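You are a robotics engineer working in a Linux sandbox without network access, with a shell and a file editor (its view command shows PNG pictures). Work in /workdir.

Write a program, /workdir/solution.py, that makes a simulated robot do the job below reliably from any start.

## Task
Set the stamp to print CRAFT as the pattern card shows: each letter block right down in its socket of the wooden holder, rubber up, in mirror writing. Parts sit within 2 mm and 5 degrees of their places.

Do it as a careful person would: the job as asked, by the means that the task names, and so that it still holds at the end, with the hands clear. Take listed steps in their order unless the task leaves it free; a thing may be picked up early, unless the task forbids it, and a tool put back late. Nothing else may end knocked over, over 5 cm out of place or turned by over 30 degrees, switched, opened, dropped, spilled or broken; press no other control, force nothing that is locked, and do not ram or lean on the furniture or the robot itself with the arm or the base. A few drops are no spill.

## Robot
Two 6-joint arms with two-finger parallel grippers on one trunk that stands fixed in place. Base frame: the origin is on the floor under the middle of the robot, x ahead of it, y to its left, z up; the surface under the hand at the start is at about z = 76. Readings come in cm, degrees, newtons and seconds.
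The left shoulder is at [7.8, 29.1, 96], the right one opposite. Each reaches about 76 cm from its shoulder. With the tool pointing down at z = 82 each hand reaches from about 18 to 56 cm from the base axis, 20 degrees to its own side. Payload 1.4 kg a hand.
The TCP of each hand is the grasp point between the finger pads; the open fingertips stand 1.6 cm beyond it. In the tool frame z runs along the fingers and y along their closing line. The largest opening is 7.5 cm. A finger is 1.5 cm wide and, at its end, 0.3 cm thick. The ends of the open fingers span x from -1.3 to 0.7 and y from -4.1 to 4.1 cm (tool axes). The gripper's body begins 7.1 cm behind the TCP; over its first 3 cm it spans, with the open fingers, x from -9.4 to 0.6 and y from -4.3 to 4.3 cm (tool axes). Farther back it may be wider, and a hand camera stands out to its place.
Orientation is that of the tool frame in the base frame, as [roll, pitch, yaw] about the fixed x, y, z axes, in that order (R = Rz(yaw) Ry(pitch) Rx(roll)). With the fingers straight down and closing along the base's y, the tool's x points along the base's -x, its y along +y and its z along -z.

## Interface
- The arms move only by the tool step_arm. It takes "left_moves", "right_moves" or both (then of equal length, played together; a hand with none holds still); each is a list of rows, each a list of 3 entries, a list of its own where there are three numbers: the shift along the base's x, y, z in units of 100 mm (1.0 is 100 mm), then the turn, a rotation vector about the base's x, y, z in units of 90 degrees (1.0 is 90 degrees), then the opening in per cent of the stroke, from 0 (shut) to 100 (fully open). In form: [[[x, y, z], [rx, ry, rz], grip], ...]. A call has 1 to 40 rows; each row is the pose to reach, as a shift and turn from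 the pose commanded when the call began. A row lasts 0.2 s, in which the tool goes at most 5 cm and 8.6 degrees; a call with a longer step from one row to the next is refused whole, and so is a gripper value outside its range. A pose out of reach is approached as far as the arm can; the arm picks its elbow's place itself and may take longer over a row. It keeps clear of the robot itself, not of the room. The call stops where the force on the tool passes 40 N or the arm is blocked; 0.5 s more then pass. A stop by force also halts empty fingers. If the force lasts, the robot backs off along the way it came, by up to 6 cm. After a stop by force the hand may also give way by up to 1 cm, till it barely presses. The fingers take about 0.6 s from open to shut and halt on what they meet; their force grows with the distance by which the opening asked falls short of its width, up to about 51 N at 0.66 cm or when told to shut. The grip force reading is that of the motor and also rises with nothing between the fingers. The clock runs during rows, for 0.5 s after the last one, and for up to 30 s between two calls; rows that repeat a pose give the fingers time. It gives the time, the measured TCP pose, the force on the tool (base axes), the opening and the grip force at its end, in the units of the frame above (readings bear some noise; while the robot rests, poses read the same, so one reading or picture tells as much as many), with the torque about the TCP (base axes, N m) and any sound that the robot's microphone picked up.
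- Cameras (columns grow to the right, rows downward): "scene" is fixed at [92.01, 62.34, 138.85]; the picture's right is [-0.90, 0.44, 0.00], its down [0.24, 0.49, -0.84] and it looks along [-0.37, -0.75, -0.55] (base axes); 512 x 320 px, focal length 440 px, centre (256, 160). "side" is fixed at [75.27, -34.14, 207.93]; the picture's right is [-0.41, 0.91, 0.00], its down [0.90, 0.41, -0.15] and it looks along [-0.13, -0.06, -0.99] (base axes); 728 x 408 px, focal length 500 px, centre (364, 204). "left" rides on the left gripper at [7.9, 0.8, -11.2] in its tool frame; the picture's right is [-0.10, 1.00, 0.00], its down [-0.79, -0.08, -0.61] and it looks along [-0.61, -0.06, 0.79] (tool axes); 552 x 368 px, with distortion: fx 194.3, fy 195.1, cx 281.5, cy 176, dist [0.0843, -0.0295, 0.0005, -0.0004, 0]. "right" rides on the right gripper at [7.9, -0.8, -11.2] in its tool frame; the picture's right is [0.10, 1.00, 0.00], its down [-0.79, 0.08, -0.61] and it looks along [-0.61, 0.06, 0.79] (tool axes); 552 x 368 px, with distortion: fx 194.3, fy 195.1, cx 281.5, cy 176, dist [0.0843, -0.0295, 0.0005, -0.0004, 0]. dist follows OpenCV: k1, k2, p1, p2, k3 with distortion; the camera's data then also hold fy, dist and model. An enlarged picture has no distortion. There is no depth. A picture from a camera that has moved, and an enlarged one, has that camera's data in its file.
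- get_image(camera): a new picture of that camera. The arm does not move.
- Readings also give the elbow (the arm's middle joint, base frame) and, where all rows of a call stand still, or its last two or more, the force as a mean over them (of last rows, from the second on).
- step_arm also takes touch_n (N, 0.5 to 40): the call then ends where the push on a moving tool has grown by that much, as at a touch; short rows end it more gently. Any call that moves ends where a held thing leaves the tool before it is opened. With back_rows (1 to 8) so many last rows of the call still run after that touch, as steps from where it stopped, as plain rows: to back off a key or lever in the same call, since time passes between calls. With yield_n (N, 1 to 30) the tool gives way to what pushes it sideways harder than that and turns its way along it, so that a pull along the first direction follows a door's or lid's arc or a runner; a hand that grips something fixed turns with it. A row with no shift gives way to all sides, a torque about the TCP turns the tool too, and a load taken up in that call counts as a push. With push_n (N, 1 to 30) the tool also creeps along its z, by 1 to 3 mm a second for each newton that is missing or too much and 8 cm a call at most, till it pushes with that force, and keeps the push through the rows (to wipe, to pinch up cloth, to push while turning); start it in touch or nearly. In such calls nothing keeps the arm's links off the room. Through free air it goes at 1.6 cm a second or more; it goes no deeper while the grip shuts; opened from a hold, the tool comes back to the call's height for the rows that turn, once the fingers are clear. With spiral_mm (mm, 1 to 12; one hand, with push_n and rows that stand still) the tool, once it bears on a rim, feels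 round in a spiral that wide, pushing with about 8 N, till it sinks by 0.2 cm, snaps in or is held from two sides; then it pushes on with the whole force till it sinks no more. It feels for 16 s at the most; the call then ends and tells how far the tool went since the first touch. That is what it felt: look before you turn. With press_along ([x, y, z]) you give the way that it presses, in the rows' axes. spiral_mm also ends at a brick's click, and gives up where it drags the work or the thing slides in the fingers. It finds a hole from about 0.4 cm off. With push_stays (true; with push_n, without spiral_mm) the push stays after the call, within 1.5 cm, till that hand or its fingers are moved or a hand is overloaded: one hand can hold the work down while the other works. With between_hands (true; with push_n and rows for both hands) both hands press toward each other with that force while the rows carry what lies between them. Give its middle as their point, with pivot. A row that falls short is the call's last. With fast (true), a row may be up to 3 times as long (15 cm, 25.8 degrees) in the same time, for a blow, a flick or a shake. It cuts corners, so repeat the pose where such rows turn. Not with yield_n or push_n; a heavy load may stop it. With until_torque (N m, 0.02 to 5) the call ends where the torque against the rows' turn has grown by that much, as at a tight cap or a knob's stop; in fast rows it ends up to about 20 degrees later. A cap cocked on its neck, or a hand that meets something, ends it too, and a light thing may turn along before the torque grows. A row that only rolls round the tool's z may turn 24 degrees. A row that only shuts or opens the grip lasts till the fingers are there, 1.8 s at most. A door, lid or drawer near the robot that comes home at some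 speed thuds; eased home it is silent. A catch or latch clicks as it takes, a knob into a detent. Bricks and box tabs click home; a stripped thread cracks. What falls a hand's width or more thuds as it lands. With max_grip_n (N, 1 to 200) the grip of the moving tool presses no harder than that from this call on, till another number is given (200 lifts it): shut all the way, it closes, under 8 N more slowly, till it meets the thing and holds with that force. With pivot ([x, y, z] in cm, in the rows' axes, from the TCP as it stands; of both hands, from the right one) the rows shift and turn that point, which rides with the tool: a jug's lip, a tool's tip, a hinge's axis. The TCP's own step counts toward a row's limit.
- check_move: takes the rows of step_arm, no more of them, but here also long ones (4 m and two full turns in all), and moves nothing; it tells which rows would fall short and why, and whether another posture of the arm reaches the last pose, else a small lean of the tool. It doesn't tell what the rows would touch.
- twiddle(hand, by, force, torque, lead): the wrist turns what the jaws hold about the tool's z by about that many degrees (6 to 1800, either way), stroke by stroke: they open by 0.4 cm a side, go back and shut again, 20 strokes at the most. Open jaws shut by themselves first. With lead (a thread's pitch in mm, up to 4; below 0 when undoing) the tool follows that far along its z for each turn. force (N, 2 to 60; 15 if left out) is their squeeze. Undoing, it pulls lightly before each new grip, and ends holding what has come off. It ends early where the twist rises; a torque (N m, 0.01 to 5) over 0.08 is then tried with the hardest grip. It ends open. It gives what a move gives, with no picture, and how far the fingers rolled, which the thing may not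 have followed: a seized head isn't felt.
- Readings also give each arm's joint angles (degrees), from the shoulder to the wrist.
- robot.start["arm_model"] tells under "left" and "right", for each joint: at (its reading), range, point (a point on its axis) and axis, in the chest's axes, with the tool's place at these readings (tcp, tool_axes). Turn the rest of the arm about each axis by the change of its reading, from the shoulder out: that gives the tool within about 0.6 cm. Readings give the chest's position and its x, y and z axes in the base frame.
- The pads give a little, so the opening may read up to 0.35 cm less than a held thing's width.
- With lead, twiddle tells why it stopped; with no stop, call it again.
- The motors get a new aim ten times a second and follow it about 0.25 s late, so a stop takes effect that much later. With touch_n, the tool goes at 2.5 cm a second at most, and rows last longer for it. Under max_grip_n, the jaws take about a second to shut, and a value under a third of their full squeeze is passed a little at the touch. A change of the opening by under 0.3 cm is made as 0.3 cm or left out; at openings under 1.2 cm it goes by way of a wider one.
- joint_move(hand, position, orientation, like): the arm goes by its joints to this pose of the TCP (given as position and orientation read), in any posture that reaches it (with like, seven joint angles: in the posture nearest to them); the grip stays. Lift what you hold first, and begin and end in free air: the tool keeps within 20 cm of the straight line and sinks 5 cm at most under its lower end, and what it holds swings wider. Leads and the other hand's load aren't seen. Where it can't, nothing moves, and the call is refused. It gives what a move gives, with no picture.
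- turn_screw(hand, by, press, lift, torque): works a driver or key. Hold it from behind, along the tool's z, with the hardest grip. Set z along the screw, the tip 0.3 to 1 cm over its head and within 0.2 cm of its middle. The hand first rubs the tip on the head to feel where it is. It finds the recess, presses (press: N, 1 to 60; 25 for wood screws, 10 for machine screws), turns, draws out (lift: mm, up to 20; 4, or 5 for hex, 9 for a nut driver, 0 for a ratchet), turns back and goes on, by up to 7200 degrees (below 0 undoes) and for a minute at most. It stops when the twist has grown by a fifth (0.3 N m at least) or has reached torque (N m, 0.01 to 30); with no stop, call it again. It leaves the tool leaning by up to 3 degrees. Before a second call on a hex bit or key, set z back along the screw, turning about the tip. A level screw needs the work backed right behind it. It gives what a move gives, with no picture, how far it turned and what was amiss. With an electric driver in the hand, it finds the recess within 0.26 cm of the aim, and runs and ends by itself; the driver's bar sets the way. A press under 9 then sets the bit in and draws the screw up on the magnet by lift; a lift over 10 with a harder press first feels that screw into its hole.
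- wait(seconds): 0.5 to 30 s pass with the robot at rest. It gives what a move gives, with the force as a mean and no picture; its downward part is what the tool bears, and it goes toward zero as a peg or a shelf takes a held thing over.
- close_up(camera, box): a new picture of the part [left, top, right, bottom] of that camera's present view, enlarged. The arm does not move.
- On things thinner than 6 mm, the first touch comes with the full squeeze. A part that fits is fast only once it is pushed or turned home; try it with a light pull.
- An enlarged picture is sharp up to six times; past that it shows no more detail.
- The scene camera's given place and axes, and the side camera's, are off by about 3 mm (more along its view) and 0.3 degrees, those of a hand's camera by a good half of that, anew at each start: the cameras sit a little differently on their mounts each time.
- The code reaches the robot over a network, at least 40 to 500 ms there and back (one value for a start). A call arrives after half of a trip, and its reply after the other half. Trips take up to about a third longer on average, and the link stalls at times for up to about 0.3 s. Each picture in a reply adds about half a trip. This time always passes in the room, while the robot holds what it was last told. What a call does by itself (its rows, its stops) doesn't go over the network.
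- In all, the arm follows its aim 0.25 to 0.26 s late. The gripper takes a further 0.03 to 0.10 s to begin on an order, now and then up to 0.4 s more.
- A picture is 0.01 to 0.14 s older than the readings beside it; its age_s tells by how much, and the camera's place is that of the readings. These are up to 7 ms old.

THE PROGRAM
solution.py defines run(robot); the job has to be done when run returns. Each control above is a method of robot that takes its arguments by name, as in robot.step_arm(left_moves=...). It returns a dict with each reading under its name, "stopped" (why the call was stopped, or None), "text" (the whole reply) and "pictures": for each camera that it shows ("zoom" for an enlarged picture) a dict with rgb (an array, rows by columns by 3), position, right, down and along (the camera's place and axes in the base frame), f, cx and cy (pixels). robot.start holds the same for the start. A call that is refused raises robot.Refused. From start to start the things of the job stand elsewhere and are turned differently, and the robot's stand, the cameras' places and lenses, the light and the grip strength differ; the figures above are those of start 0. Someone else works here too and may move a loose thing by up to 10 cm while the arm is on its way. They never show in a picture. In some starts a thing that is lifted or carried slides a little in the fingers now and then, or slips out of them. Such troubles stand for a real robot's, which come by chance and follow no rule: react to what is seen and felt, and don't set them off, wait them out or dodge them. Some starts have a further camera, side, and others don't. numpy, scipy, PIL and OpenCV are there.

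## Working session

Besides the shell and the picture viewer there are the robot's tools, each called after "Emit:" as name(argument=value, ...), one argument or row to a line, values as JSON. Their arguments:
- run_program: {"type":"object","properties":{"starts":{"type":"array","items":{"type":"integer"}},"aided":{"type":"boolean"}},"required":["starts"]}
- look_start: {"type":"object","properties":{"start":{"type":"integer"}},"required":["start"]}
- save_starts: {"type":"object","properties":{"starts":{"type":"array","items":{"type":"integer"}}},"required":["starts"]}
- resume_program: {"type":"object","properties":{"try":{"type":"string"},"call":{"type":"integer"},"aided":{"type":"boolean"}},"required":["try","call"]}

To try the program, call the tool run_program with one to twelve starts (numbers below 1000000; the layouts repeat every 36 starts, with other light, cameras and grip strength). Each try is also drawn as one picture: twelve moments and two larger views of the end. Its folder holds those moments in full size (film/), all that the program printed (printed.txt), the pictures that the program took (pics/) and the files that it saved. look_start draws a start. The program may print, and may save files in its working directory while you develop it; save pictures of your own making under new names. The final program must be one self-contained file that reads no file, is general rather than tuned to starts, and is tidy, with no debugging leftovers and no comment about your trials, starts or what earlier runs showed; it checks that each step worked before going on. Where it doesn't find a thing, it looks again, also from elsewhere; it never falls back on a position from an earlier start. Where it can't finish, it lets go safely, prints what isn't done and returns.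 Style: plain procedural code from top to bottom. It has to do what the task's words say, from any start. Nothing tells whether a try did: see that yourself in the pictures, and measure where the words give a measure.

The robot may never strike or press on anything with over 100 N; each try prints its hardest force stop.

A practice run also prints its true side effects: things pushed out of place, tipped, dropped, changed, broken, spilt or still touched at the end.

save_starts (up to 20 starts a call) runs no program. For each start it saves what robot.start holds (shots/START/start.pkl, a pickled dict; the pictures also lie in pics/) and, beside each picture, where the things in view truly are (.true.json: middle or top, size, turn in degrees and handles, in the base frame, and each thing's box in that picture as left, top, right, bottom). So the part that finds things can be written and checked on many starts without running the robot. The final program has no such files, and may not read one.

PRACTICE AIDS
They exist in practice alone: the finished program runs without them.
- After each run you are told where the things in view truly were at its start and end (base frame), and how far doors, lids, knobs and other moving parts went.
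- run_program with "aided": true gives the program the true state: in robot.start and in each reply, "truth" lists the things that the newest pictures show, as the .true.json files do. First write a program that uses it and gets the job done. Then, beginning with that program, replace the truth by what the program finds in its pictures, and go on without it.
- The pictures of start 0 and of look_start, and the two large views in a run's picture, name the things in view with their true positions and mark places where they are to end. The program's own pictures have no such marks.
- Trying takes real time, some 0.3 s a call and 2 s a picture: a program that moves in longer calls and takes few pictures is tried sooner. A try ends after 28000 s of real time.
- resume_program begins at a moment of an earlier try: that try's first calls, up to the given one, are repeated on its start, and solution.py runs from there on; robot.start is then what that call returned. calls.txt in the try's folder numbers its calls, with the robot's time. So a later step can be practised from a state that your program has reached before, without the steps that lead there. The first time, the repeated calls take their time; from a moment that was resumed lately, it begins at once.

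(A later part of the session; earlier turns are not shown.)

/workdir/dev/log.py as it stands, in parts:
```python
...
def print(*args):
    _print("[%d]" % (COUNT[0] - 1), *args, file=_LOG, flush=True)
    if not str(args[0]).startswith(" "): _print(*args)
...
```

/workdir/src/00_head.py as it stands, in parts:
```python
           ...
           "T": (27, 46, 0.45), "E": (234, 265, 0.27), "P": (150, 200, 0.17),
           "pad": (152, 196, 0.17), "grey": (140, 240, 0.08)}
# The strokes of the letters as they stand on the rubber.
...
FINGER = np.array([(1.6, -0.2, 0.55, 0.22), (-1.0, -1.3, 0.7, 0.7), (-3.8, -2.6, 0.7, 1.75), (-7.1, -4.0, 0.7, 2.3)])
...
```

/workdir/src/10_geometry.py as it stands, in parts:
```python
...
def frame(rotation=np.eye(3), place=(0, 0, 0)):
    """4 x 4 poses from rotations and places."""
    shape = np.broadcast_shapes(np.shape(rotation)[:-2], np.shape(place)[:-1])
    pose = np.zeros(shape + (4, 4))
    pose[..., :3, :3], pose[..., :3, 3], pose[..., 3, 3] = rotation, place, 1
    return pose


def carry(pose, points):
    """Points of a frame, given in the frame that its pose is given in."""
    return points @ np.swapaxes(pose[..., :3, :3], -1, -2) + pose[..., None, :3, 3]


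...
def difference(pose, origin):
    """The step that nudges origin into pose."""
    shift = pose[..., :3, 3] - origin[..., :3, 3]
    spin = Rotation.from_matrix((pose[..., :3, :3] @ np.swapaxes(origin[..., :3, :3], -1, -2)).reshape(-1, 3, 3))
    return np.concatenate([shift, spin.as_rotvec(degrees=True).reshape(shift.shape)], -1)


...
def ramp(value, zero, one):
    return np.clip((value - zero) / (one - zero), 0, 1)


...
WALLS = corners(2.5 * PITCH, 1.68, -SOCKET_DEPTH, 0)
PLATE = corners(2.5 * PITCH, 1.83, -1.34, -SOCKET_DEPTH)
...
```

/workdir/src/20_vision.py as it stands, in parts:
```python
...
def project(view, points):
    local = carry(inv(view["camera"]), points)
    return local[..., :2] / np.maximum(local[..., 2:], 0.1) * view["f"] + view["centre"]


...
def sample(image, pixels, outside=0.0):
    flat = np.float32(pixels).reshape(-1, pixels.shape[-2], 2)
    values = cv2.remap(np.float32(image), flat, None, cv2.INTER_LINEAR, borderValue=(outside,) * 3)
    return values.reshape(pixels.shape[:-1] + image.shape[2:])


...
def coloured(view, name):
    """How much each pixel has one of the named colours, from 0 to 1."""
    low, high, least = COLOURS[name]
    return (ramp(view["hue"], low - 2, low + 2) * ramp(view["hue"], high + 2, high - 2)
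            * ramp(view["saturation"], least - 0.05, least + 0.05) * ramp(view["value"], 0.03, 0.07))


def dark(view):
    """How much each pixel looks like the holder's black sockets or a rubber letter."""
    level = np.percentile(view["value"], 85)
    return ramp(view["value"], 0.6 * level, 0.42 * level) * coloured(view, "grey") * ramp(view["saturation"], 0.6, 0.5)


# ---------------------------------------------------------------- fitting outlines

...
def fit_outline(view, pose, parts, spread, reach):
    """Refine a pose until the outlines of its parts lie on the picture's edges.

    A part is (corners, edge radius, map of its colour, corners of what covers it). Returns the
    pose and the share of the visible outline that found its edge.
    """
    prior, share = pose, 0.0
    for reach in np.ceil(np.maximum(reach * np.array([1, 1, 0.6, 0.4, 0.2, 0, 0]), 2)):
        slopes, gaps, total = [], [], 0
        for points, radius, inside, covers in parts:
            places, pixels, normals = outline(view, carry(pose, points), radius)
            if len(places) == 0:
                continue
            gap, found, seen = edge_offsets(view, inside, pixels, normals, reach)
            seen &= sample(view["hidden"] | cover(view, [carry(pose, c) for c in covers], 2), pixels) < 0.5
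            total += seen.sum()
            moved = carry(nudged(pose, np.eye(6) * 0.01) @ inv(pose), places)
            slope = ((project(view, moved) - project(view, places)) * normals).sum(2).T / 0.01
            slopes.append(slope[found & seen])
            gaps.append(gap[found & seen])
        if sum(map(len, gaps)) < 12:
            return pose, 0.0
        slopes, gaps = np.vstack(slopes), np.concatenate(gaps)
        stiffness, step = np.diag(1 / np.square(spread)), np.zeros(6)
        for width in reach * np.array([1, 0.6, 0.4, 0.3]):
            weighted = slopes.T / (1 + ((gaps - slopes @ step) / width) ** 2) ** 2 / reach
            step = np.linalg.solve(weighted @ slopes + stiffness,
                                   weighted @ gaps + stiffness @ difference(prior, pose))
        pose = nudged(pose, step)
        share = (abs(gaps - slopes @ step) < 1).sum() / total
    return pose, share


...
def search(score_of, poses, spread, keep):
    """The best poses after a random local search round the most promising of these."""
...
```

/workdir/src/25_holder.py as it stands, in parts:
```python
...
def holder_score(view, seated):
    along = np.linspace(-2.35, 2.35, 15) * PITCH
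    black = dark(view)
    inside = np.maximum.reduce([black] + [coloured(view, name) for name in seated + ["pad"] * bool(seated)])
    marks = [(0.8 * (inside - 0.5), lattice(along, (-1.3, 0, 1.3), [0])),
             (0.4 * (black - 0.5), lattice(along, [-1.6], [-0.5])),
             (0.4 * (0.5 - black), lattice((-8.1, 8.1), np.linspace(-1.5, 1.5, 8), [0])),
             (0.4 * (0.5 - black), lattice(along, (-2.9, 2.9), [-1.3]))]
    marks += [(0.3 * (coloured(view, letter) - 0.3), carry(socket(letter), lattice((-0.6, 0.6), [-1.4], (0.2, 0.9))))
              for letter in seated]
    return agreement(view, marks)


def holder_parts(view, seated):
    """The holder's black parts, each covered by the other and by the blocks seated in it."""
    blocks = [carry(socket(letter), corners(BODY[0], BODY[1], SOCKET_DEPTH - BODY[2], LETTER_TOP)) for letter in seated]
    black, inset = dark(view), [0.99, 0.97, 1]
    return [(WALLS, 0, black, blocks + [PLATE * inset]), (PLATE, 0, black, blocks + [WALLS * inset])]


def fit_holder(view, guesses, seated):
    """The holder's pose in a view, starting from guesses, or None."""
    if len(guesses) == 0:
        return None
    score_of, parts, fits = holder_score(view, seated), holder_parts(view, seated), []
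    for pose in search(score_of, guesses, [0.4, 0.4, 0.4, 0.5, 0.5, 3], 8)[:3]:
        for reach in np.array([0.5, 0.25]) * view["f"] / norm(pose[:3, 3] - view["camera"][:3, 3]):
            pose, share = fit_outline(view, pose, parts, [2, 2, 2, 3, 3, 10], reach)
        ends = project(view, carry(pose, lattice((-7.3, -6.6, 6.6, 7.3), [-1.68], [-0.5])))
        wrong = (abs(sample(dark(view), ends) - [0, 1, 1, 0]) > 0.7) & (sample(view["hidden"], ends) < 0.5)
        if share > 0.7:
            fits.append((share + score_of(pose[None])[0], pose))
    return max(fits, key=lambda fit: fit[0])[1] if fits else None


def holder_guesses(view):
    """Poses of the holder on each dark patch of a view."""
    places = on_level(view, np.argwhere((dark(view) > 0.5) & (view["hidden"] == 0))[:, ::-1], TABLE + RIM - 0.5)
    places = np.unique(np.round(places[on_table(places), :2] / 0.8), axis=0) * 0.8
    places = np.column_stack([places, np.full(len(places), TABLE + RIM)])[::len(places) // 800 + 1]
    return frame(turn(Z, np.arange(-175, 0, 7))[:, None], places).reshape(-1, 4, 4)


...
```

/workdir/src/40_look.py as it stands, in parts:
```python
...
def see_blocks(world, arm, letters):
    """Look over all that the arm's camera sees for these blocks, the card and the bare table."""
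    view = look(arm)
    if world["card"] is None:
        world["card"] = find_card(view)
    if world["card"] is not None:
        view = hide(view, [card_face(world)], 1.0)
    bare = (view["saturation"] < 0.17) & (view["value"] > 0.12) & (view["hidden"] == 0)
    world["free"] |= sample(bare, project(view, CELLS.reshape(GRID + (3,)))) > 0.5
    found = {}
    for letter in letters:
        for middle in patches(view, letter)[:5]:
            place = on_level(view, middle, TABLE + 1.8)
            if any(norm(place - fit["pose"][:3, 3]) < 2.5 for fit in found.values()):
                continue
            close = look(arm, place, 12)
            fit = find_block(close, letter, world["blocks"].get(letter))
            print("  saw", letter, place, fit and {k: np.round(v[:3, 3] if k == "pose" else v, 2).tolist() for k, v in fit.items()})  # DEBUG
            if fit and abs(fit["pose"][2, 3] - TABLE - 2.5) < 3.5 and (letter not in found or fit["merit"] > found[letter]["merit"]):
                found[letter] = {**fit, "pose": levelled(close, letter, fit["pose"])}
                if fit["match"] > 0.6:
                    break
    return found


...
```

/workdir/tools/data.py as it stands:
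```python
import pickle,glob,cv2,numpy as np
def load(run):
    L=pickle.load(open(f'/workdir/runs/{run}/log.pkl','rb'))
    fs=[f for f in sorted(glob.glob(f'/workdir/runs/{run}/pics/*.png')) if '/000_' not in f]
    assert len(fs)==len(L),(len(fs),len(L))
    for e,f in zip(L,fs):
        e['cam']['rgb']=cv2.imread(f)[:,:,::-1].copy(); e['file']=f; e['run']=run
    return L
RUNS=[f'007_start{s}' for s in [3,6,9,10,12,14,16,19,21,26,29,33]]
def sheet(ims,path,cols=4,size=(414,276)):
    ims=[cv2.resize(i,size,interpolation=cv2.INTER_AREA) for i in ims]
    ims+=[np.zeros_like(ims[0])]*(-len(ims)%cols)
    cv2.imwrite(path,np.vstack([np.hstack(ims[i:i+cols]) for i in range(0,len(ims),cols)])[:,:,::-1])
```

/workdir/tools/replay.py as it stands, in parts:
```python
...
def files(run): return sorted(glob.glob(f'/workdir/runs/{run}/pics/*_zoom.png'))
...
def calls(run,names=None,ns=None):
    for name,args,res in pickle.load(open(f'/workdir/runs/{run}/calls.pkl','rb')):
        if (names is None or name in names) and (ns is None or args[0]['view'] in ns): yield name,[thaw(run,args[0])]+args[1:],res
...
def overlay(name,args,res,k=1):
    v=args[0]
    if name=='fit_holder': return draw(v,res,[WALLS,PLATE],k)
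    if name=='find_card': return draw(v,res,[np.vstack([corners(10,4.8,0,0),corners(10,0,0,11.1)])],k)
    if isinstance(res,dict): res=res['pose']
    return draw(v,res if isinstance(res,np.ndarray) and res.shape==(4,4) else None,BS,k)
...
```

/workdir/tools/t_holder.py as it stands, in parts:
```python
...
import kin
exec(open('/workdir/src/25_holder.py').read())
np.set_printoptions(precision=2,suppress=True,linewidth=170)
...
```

View /workdir/out/a.png

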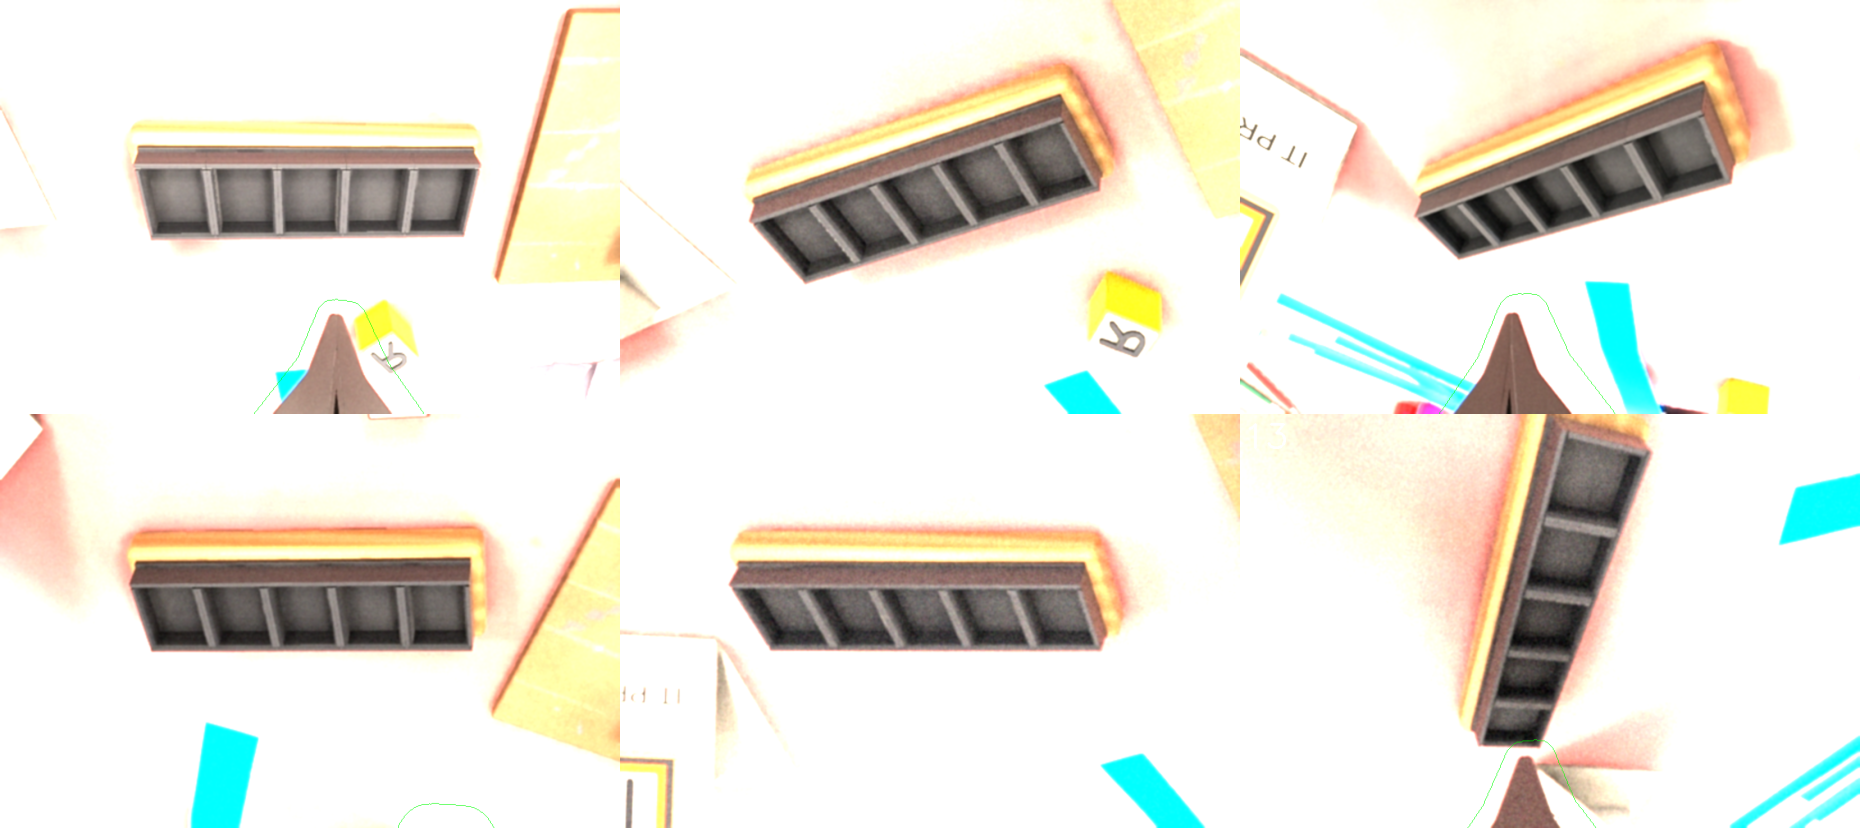

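```bash
cd /workdir && python3 - <<'E'
s=open('src/20_vision.py').read()
s=s.replace('''    A part is (corners, edge radius, map of its colour, corners of what covers it). Returns the
    pose and the share of the visible outline that found its edge.
''','''    A part is (corners, edge radius, map of its colour, corners of what covers it). Returns the pose
    and the share of the visible outline that found its edge, in the direction where that is least.
''')
s=s.replace('''        slopes, gaps, total = [], [], 0
''','''        slopes, gaps, sides, total = [], [], [], np.eye(2)
''')
s=s.replace('''            total += seen.sum()
''','''            total += normals[seen].T @ normals[seen]
''')
s=s.replace('''            gaps.append(gap[found & seen])
''','''            gaps.append(gap[found & seen])
            sides.append(normals[found & seen])
''')
s=s.replace('''        share = (abs(gaps - slopes @ step) < 1).sum() / total
''','''        met = np.vstack(sides)[abs(gaps - slopes @ step) < 1]
        share = np.linalg.eigvals(inv(total) @ met.T @ met).real.min()
''')
open('src/20_vision.py','w').write(s)
s=open('src/25_holder.py').read()
a=s.index('    score_of, parts, fits = holder_score'); b=s.index('def holder_guesses')
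s=s[:a]+'''    score_of, parts, fits = holder_score(view, seated), holder_parts(view, seated), []
    best = search(score_of, guesses, [0.4, 0.4, 0.4, 0.5, 0.5, 3], 8)[:3]
    for pose in [*best, *best[0] @ frame(place=np.outer([-0.7, 0.7], X))]:
        for reach in np.array([0.5, 0.25]) * view["f"] / norm(pose[:3, 3] - view["camera"][:3, 3]):
            pose, share = fit_outline(view, pose, parts, [2, 2, 2, 3, 3, 10], reach)
        fits.append((share, pose))
    share, pose = max(fits, key=lambda fit: fit[0] + score_of(fit[1][None])[0])
    print("   holder share %.2f score %.2f" % (share, score_of(pose[None])[0]), np.round([f[0] for f in fits], 2))  # DEBUG
    return pose if share > 0.55 and score_of(pose[None])[0] > 0.45 else None


'''+s[b:]
open('src/25_holder.py','w').write(s)
E
cat > tools/t_h2.py <<'E'
import sys; sys.path.insert(0,'/workdir/tools')
from replay import *
ims=[]
for run in sys.argv[1:]:
    for n,a,r in calls(run,['fit_holder']):
        t0=time.time(); p=fit_holder(*a)
        if p is None or r is None or norm(difference(p,r)[:3])>.1: print(run,a[0]['n'],None if p is None or r is None else difference(p,r),time.time()-t0); ims.append(overlay(n,a,p))
if ims: sheet(ims[:36],'/workdir/out/a.png',4,(460,310))
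print(len(ims))
E
python3 tools/t_h2.py 010_start0 010_start9 010_start31 010_start5
```

```text
   holder share 0.95 score 1.00 [0.95 0.95 0.95 0.95 0.53]
   holder share 0.72 score 0.75 [0.71 0.5  0.51 0.06 0.72]
   holder share 0.97 score 1.00 [0.97 0.97 0.97 0.97 0.97]
   holder share 0.95 score 0.97 [0.95 0.95 0.95 0.95 0.54]
   holder share 0.77 score 0.99 [0.43 0.54 0.43 0.44 0.77]
010_start0 9 [ 0.11 -1.44 -0.17  3.62 -2.04  1.93] 0.5152385234832764
   holder share 0.97 score 0.97 [0.97 0.97 0.97 0.97 0.97]
   holder share 0.80 score 0.69 [0.51 0.51 0.8  0.51 0.8 ]
   holder share 0.94 score 0.94 [0.5  0.94 0.51 0.5  0.94]
   holder share 0.95 score 1.00 [0.95 0.95 0.95 0.95 0.95]
   holder share 0.94 score 0.99 [0.94 0.94 0.94 0.94 0.52]
   holder share 0.97 score 0.99 [0.97 0.97 0.97 0.11 0.97]
   holder share 0.97 score 1.00 [0.97 0.97 0.97 0.97 0.97]
   holder share 0.67 score 0.86 [0.67 0.67 0.29 0.67 0.85]
   holder share 0.70 score 0.88 [0.68 0.7  0.68 0.7  0.68]
   holder share 0.86 score 0.66 [0.78 0.73 0.78 0.75 0.86]
010_start9 13 [ 0.28 -0.65 -0.18  2.52  1.08  0.11] 0.5281109809875488
   holder share 0.90 score 0.80 [0.87 0.9  0.78 0.87 0.78]
   holder share 0.95 score 1.00 [0.95 0.95 0.95 0.09 0.95]
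   holder share 0.94 score 0.74 [0.94 0.94 0.94 0.94 0.06]
   holder share 0.95 score 0.93 [0.95 0.95 0.95 0.1  0.95]
   holder share 0.97 score 0.95 [0.97 0.97 0.97 0.14 0.97]
   holder share 0.97 score 0.94 [0.95 0.97 0.97 0.97 0.82]
   holder share 0.64 score 0.88 [0.44 0.44 0.44 0.44 0.64]
010_start31 11 [ 0.39 -0.64 -0.23  2.73 -1.6   1.61] 0.3070662021636963
   holder share 0.85 score 0.81 [0.83 0.8  0.85 0.83 0.85]
   holder share 0.85 score 0.86 [0.77 0.75 0.85 0.82 0.82]
   holder share 0.95 score 1.00 [0.95 0.95 0.95 0.95 0.95]
   holder share 0.73 score 0.82 [0.73 0.73 0.73 0.73 0.73]
010_start5 3 [ 0.27  0.97 -0.06  0.31  1.49  0.09] 0.5140135288238525
   holder share 0.97 score 1.00 [0.97 0.97 0.97 0.97 0.97]
   holder share 0.94 score 1.00 [0.94 0.94 0.94 0.94 0.6 ]
   holder share 0.83 score 1.00 [0.83 0.83 0.83 0.83 0.76]
   holder share 0.97 score 0.87 [0.97 0.97 0.97 0.97 0.97]
   holder share 0.52 score 0.83 [0.41 0.49 0.52 0.44 0.52]
010_start5 13 None 0.3029487133026123
   holder share 0.81 score 0.63 [0.81 0.81 0.81 0.31 0.81]
5
```

View /workdir/out/a.png

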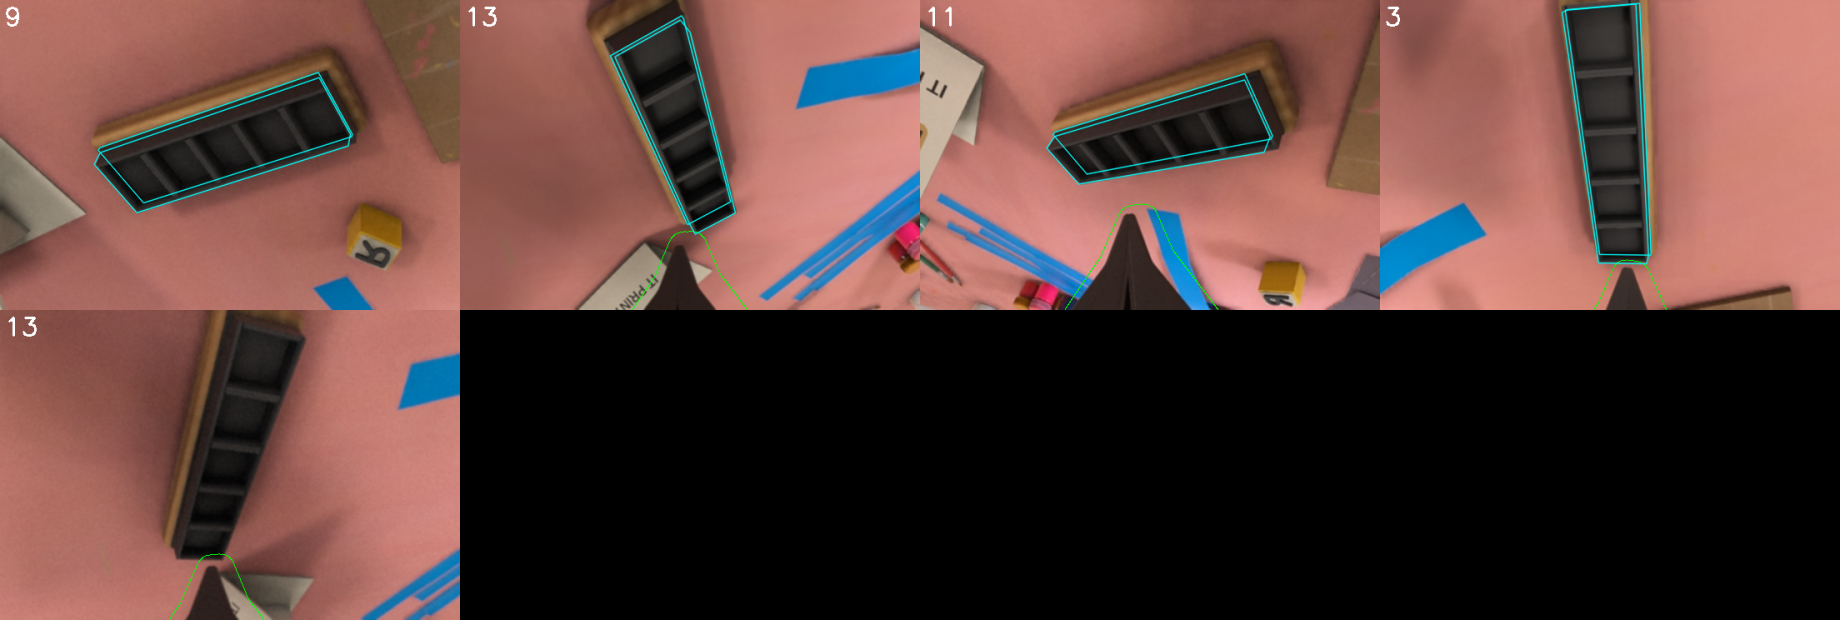

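```bash
cd /workdir && cat > tools/t_h3.py <<'E'
import sys; sys.path.insert(0,'/workdir/tools')
from replay import *
ims=[]
for run,ns in [('010_start0',[9]),('010_start9',[13]),('010_start31',[11]),('010_start5',[13])]:
    for n,a,r in calls(run,['fit_holder'],ns):
        v=a[0]; level=np.percentile(v["value"],85)
        g=lambda m: np.repeat(np.uint8(np.clip(m,0,1)*255)[...,None],3,2)
        hs=cv2.cvtColor(np.dstack([v['hue']%360,np.clip(v['saturation']*2.5,0,1),np.ones_like(v['hue'])]).astype(np.float32),cv2.COLOR_HSV2RGB)
        ims+=[g(dark(v)),g(v['value']/level),np.uint8(hs*255),g(ramp(v["value"], 0.42 * level, 0.3 * level))]
        for nm,p in (('front',[0,-1.68,-.5]),('end',[-6.9,0,-.5]),('end',[6.9,0,-.5]),('wood',[0,-2.2,-2.3]),('woodend',[-7.3,0,-2.3]),('floor',[0,0,-1.1])):
            px=project(v,carry(r,np.array([p],float))); print(nm,[round(float(sample(v[k],px)[0]/(level if k=='value' else 1)),2) for k in('hue','saturation','value')],end=' ')
        print()
sheet(ims,'/workdir/out/a.png',4,(460,310))
E
python3 tools/t_h3.py
```

```text
front [182.18, 0.18, 0.26] end [60.39, 0.28, 0.42] end [188.84, 0.36, 0.2] wood [71.14, 0.31, 0.66] woodend [25.69, 0.1, 0.66] floor [190.52, 0.38, 0.28] 
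front [178.9, 0.23, 0.35] end [154.45, 0.11, 0.2] end [193.9, 0.44, 0.07] wood [81.57, 0.23, 0.64] woodend [63.78, 0.32, 0.43] floor [187.56, 0.38, 0.22] 
front [187.83, 0.18, 0.25] end [148.25, 0.07, 0.22] end [190.89, 0.35, 0.11] wood [63.2, 0.32, 0.58] woodend [59.48, 0.31, 0.39] floor [189.15, 0.35, 0.16] 
front [179.77, 0.16, 0.22] end [187.68, 0.35, 0.18] end [192.48, 0.38, 0.09] wood [67.2, 0.29, 0.45] woodend [0.0, 0.0, 0.0] floor [194.32, 0.37, 0.14] 
```

View /workdir/out/a.png

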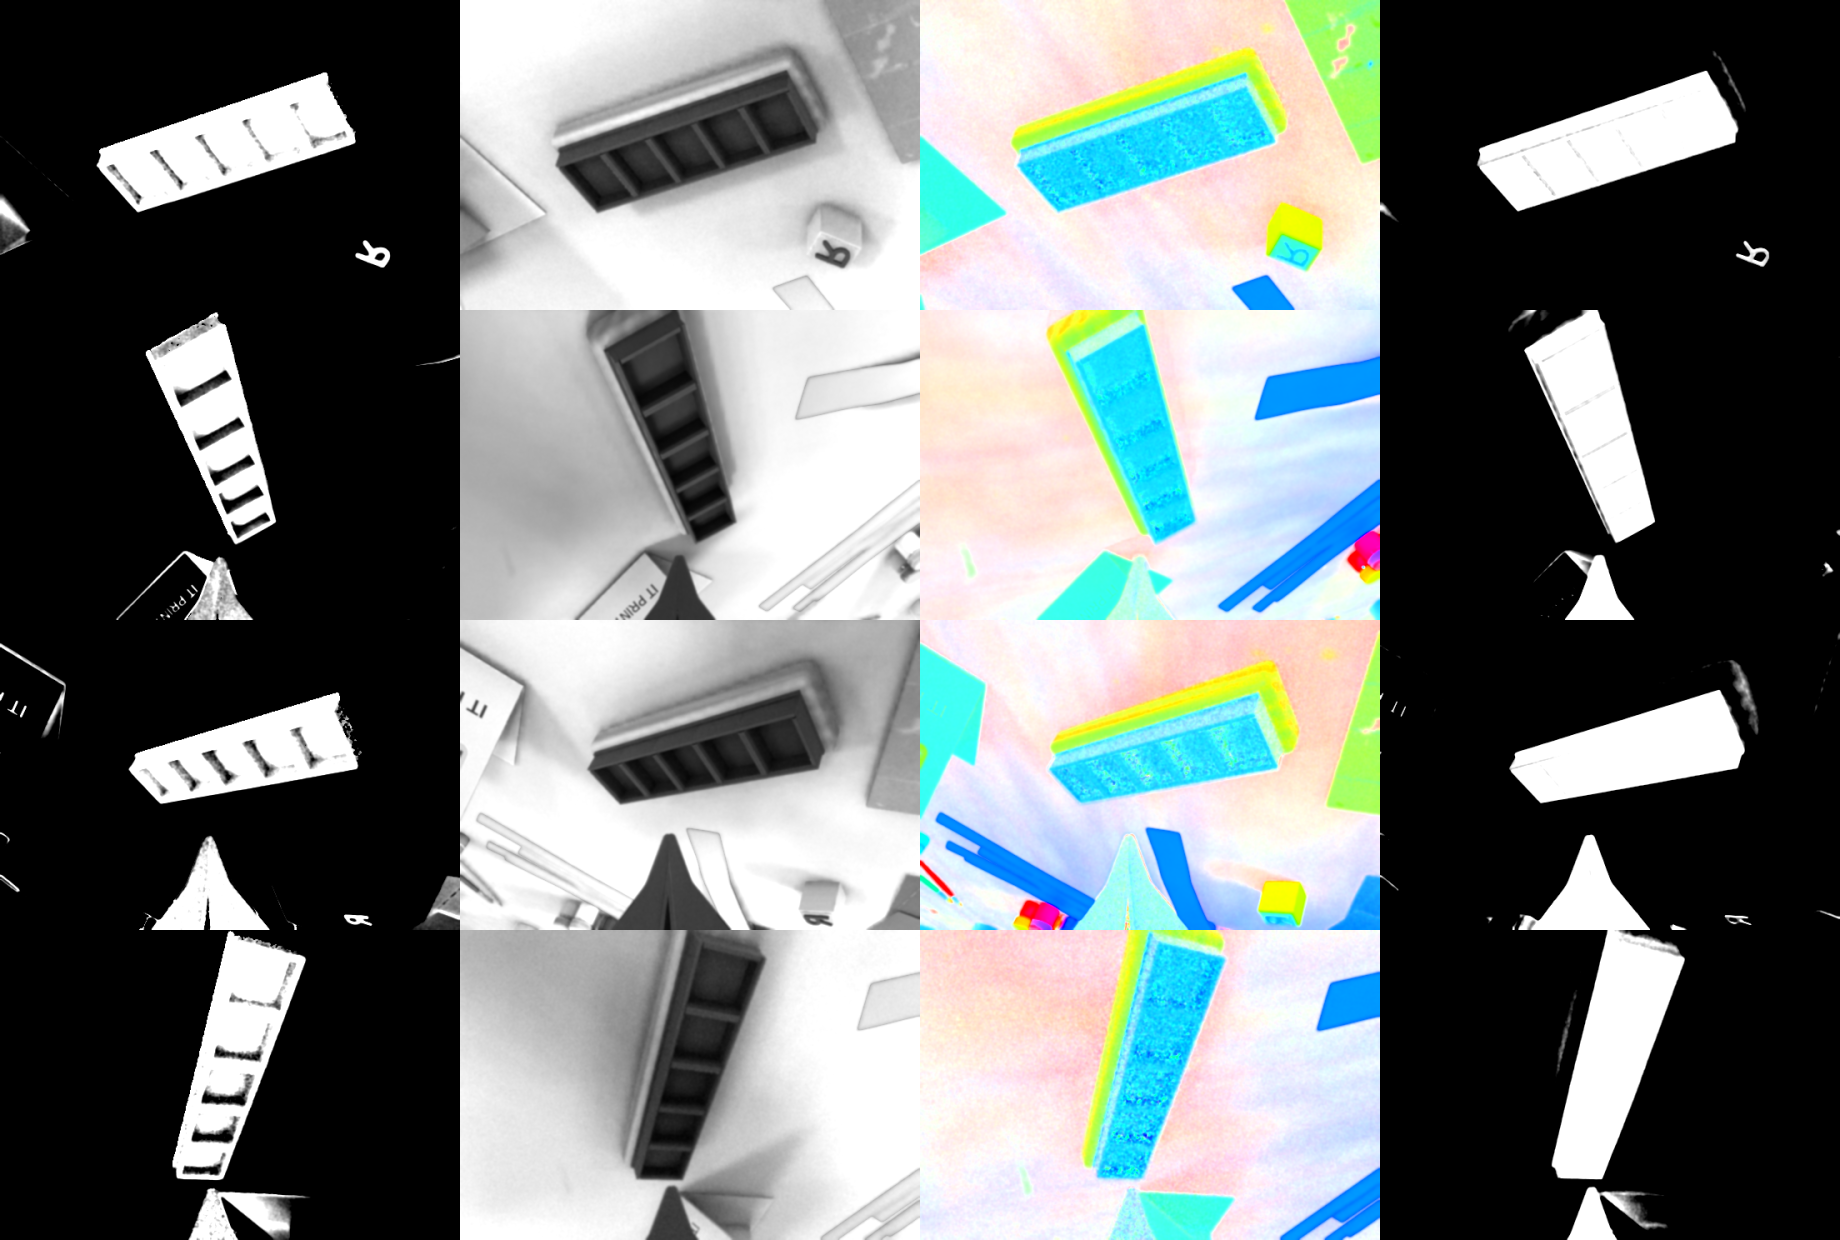

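```bash
cd /workdir && python3 - <<'E'
s=open('src/00_head.py').read()
s=s.replace('''"pad": (152, 196, 0.17), "grey": (140, 240, 0.08)}''','''"pad": (152, 196, 0.17), "grey": (140, 240, 0.08), "wood": (35, 115, 0.16)}''')
open('src/00_head.py','w').write(s)
s=open('src/20_vision.py').read()
s=s.replace('''"""How much each pixel looks like the holder's black sockets or a rubber letter."""''','''"""How much each pixel looks like a rubber letter."""''')
s=s.replace('''# ---------------------------------------------------------------- fitting outlines''','''def black(view):
    """How much each pixel looks like the holder's sockets, whose outer walls take on the table's tint."""
    level = np.percentile(view["value"], 85)
    return np.maximum(dark(view), ramp(view["value"], 0.38 * level, 0.28 * level) * (1 - coloured(view, "wood")))


# ---------------------------------------------------------------- fitting outlines''')
open('src/20_vision.py','w').write(s)
s=open('src/25_holder.py').read()
s=s.replace('''    black = dark(view)
    inside = np.maximum.reduce([black] +''','''    walls = black(view)
    inside = np.maximum.reduce([walls] +''').replace('(black - 0.5)','(walls - 0.5)').replace('(0.5 - black)','(0.5 - walls)')
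s=s.replace('''    black, inset = dark(view), [0.99, 0.97, 1]
    return [(WALLS, 0, black, blocks + [PLATE * inset]), (PLATE, 0, black, blocks + [WALLS * inset])]''','''    walls, inset = black(view), [0.99, 0.97, 1]
    return [(WALLS, 0, walls, blocks + [PLATE * inset]), (PLATE, 0, walls, blocks + [WALLS * inset])]''')
s=s.replace('np.argwhere((dark(view) > 0.5)','np.argwhere((black(view) > 0.5)')
open('src/25_holder.py','w').write(s)
E
python3 tools/t_h2.py 010_start0 010_start9 010_start31 010_start5
```

```text
   holder share 0.95 score 1.00 [0.95 0.95 0.95 0.95 0.95]
   holder share 0.72 score 0.78 [0.71 0.56 0.71 0.72 0.55]
   holder share 0.97 score 1.00 [0.97 0.97 0.97 0.97 0.97]
   holder share 0.95 score 0.92 [0.95 0.95 0.95 0.95 0.95]
   holder share 0.97 score 1.00 [0.97 0.97 0.97 0.97 0.97]
010_start0 9 [-0.01 -0.95  0.08  0.41  0.26  0.21] 0.3825240135192871
   holder share 0.97 score 1.00 [0.97 0.97 0.97 0.97 0.97]
   holder share 0.80 score 0.76 [0.8  0.8  0.8  0.61 0.8 ]
   holder share 0.95 score 1.00 [0.94 0.94 0.94 0.94 0.95]
   holder share 0.95 score 1.00 [0.95 0.95 0.95 0.95 0.95]
   holder share 0.95 score 0.99 [0.95 0.94 0.94 0.94 0.95]
   holder share 0.97 score 1.00 [0.97 0.97 0.97 0.97 0.97]
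   holder share 0.97 score 1.00 [0.97 0.97 0.97 0.97 0.97]
   holder share 0.97 score 1.00 [0.97 0.97 0.97 0.97 0.84]
   holder share 0.97 score 1.00 [0.97 0.97 0.97 0.97 0.97]
010_start9 11 [-0.35  0.44  0.29 -2.4   2.44 -0.81] 0.5035502910614014
   holder share 0.97 score 0.94 [0.97 0.97 0.97 0.97 0.84]
   holder share 0.97 score 0.98 [0.97 0.97 0.97 0.97 0.91]
   holder share 0.95 score 1.00 [0.95 0.95 0.95 0.95 0.95]
   holder share 0.97 score 0.99 [0.97 0.97 0.97 0.97 0.97]
   holder share 0.95 score 1.00 [0.95 0.95 0.95 0.95 0.95]
   holder share 0.97 score 1.00 [0.97 0.97 0.97 0.   0.97]
   holder share 0.97 score 0.99 [0.97 0.97 0.97 0.97 0.97]
   holder share 0.97 score 1.00 [0.97 0.97 0.97 0.97 0.46]
   holder share 0.97 score 0.97 [0.97 0.97 0.97 0.97 0.83]
   holder share 0.97 score 1.00 [0.97 0.97 0.97 0.97 0.55]
   holder share 0.95 score 1.00 [0.95 0.95 0.95 0.95 0.95]
   holder share 0.73 score 0.82 [0.73 0.73 0.73 0.73 0.73]
010_start5 3 [ 0.27  0.97 -0.05  0.26  1.46  0.08] 0.30486059188842773
   holder share 0.97 score 1.00 [0.97 0.97 0.97 0.97 0.97]
   holder share 0.94 score 1.00 [0.94 0.94 0.94 0.94 0.94]
   holder share 0.96 score 1.00 [0.96 0.96 0.95 0.96 0.95]
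   holder share 0.97 score 0.90 [0.97 0.97 0.97 0.97 0.97]
   holder share 0.96 score 0.84 [0.87 0.87 0.96 0.87 0.88]
010_start5 13 [ 0.06  0.35  0.13 -0.93  2.55 -0.79] 0.3407020568847656
   holder share 0.82 score 0.79 [0.82 0.82 0.82 0.82 0.82]
4
```

View /workdir/out/a.png

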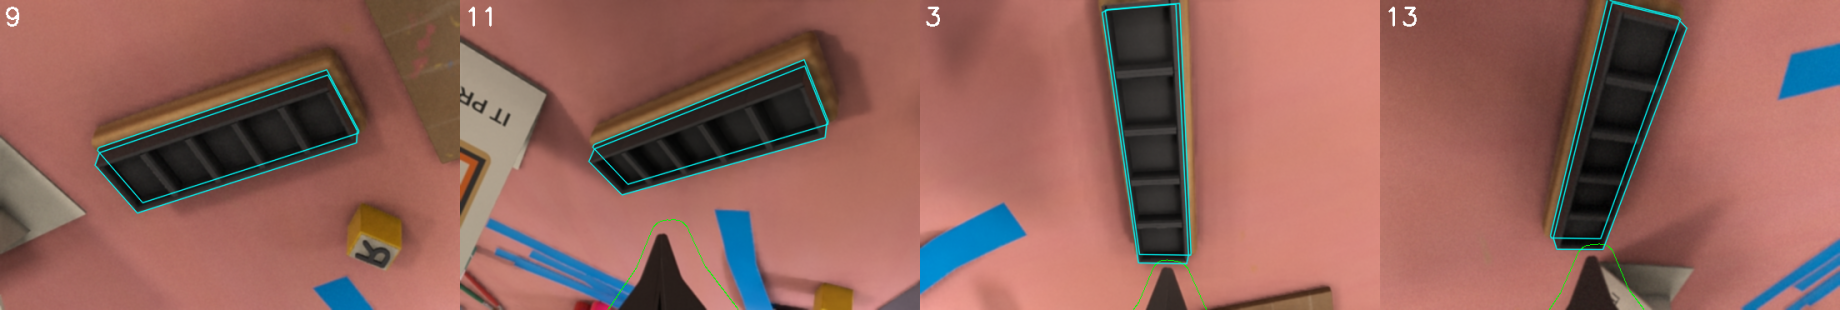

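```bash
cd /workdir && cat > tools/t_side.py <<'E'
import sys; sys.path.insert(0,'/workdir/tools')
from replay import *
ims=[]
for run in ['010_start0','010_start9','010_start31','010_start5']:
    v=pickle.load(open(f'runs/{run}/side.pkl','rb')); rgb=cv2.imread(files(run)[-1])[:,:,::-1]
    im=cv2.resize(np.uint8(np.clip(rgb*1.5,0,255)),None,fx=2,fy=2,interpolation=cv2.INTER_CUBIC)
    pts=np.array([(b,0,z) for z,b,f,t in FINGER]+[(f,0,z) for z,b,f,t in FINGER[::-1]])
    p=(project(v,carry(v['tool'],pts))+.5)*2
    cv2.polylines(im,[np.int32(p)],True,(0,255,255),1); ims.append(im); print(carry(inv(v['tool']),v['camera'][None,:3,3]))
sheet(ims,'out/a.png',2,(900,600))
E
python3 tools/t_side.py
```

```text
[[ -0.32  31.61 -21.47]]
[[ -0.6   31.49 -21.93]]
[[ -0.56  31.63 -21.71]]
[[  0.86  32.11 -21.29]]
```

View /workdir/out/a.png

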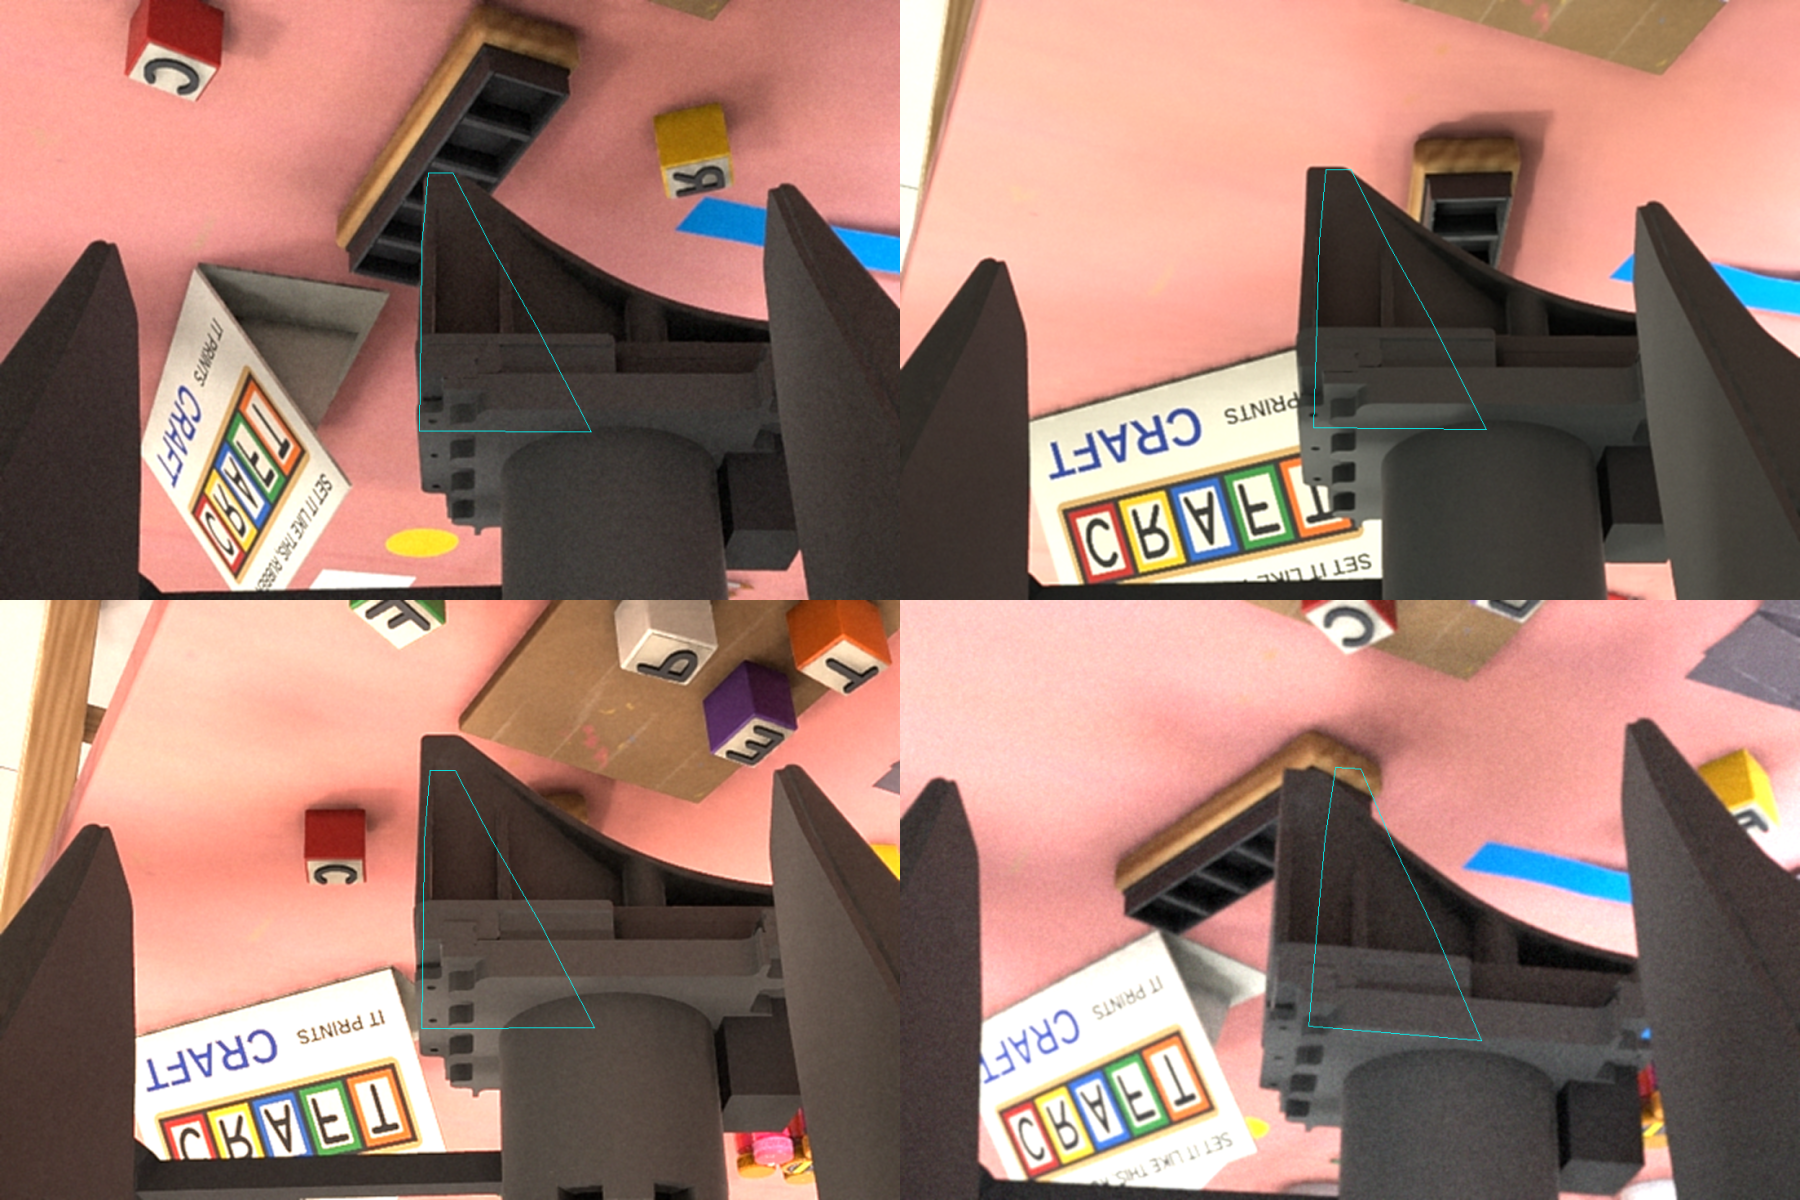

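```bash
cd /workdir && cat > tools/t_side.py <<'E'
import sys; sys.path.insert(0,'/workdir/tools')
from replay import *
ims=[]
for run in ['010_start9','010_start31']:
    v=pickle.load(open(f'runs/{run}/side.pkl','rb')); rgb=cv2.imread(files(run)[-1])[:,:,::-1]
    g=np.stack(np.meshgrid(np.arange(3,-12,-.02),[0.3],np.arange(-9,4,.02),indexing='ij'),-1)[:,0].transpose(1,0,2)
    im=np.uint8(np.clip(sample(rgb,project(v,carry(v['tool'],g)))*1.8,0,255)).copy()
    for x in range(3,-12,-1): cv2.line(im,((3-x)*50,0),((3-x)*50,650),(0,255,255),1); cv2.putText(im,str(x),((3-x)*50+2,12),0,.45,(255,255,255),1)
    for z in range(-9,4): cv2.line(im,(0,(z+9)*50),(750,(z+9)*50),(0,255,255),1); cv2.putText(im,str(z),(2,(z+9)*50-2),0,.45,(0,0,0),1)
    ims.append(im)
sheet(ims,'out/a.png',2,(750,650))
E
python3 tools/t_side.py
```

```text
(no output)
```

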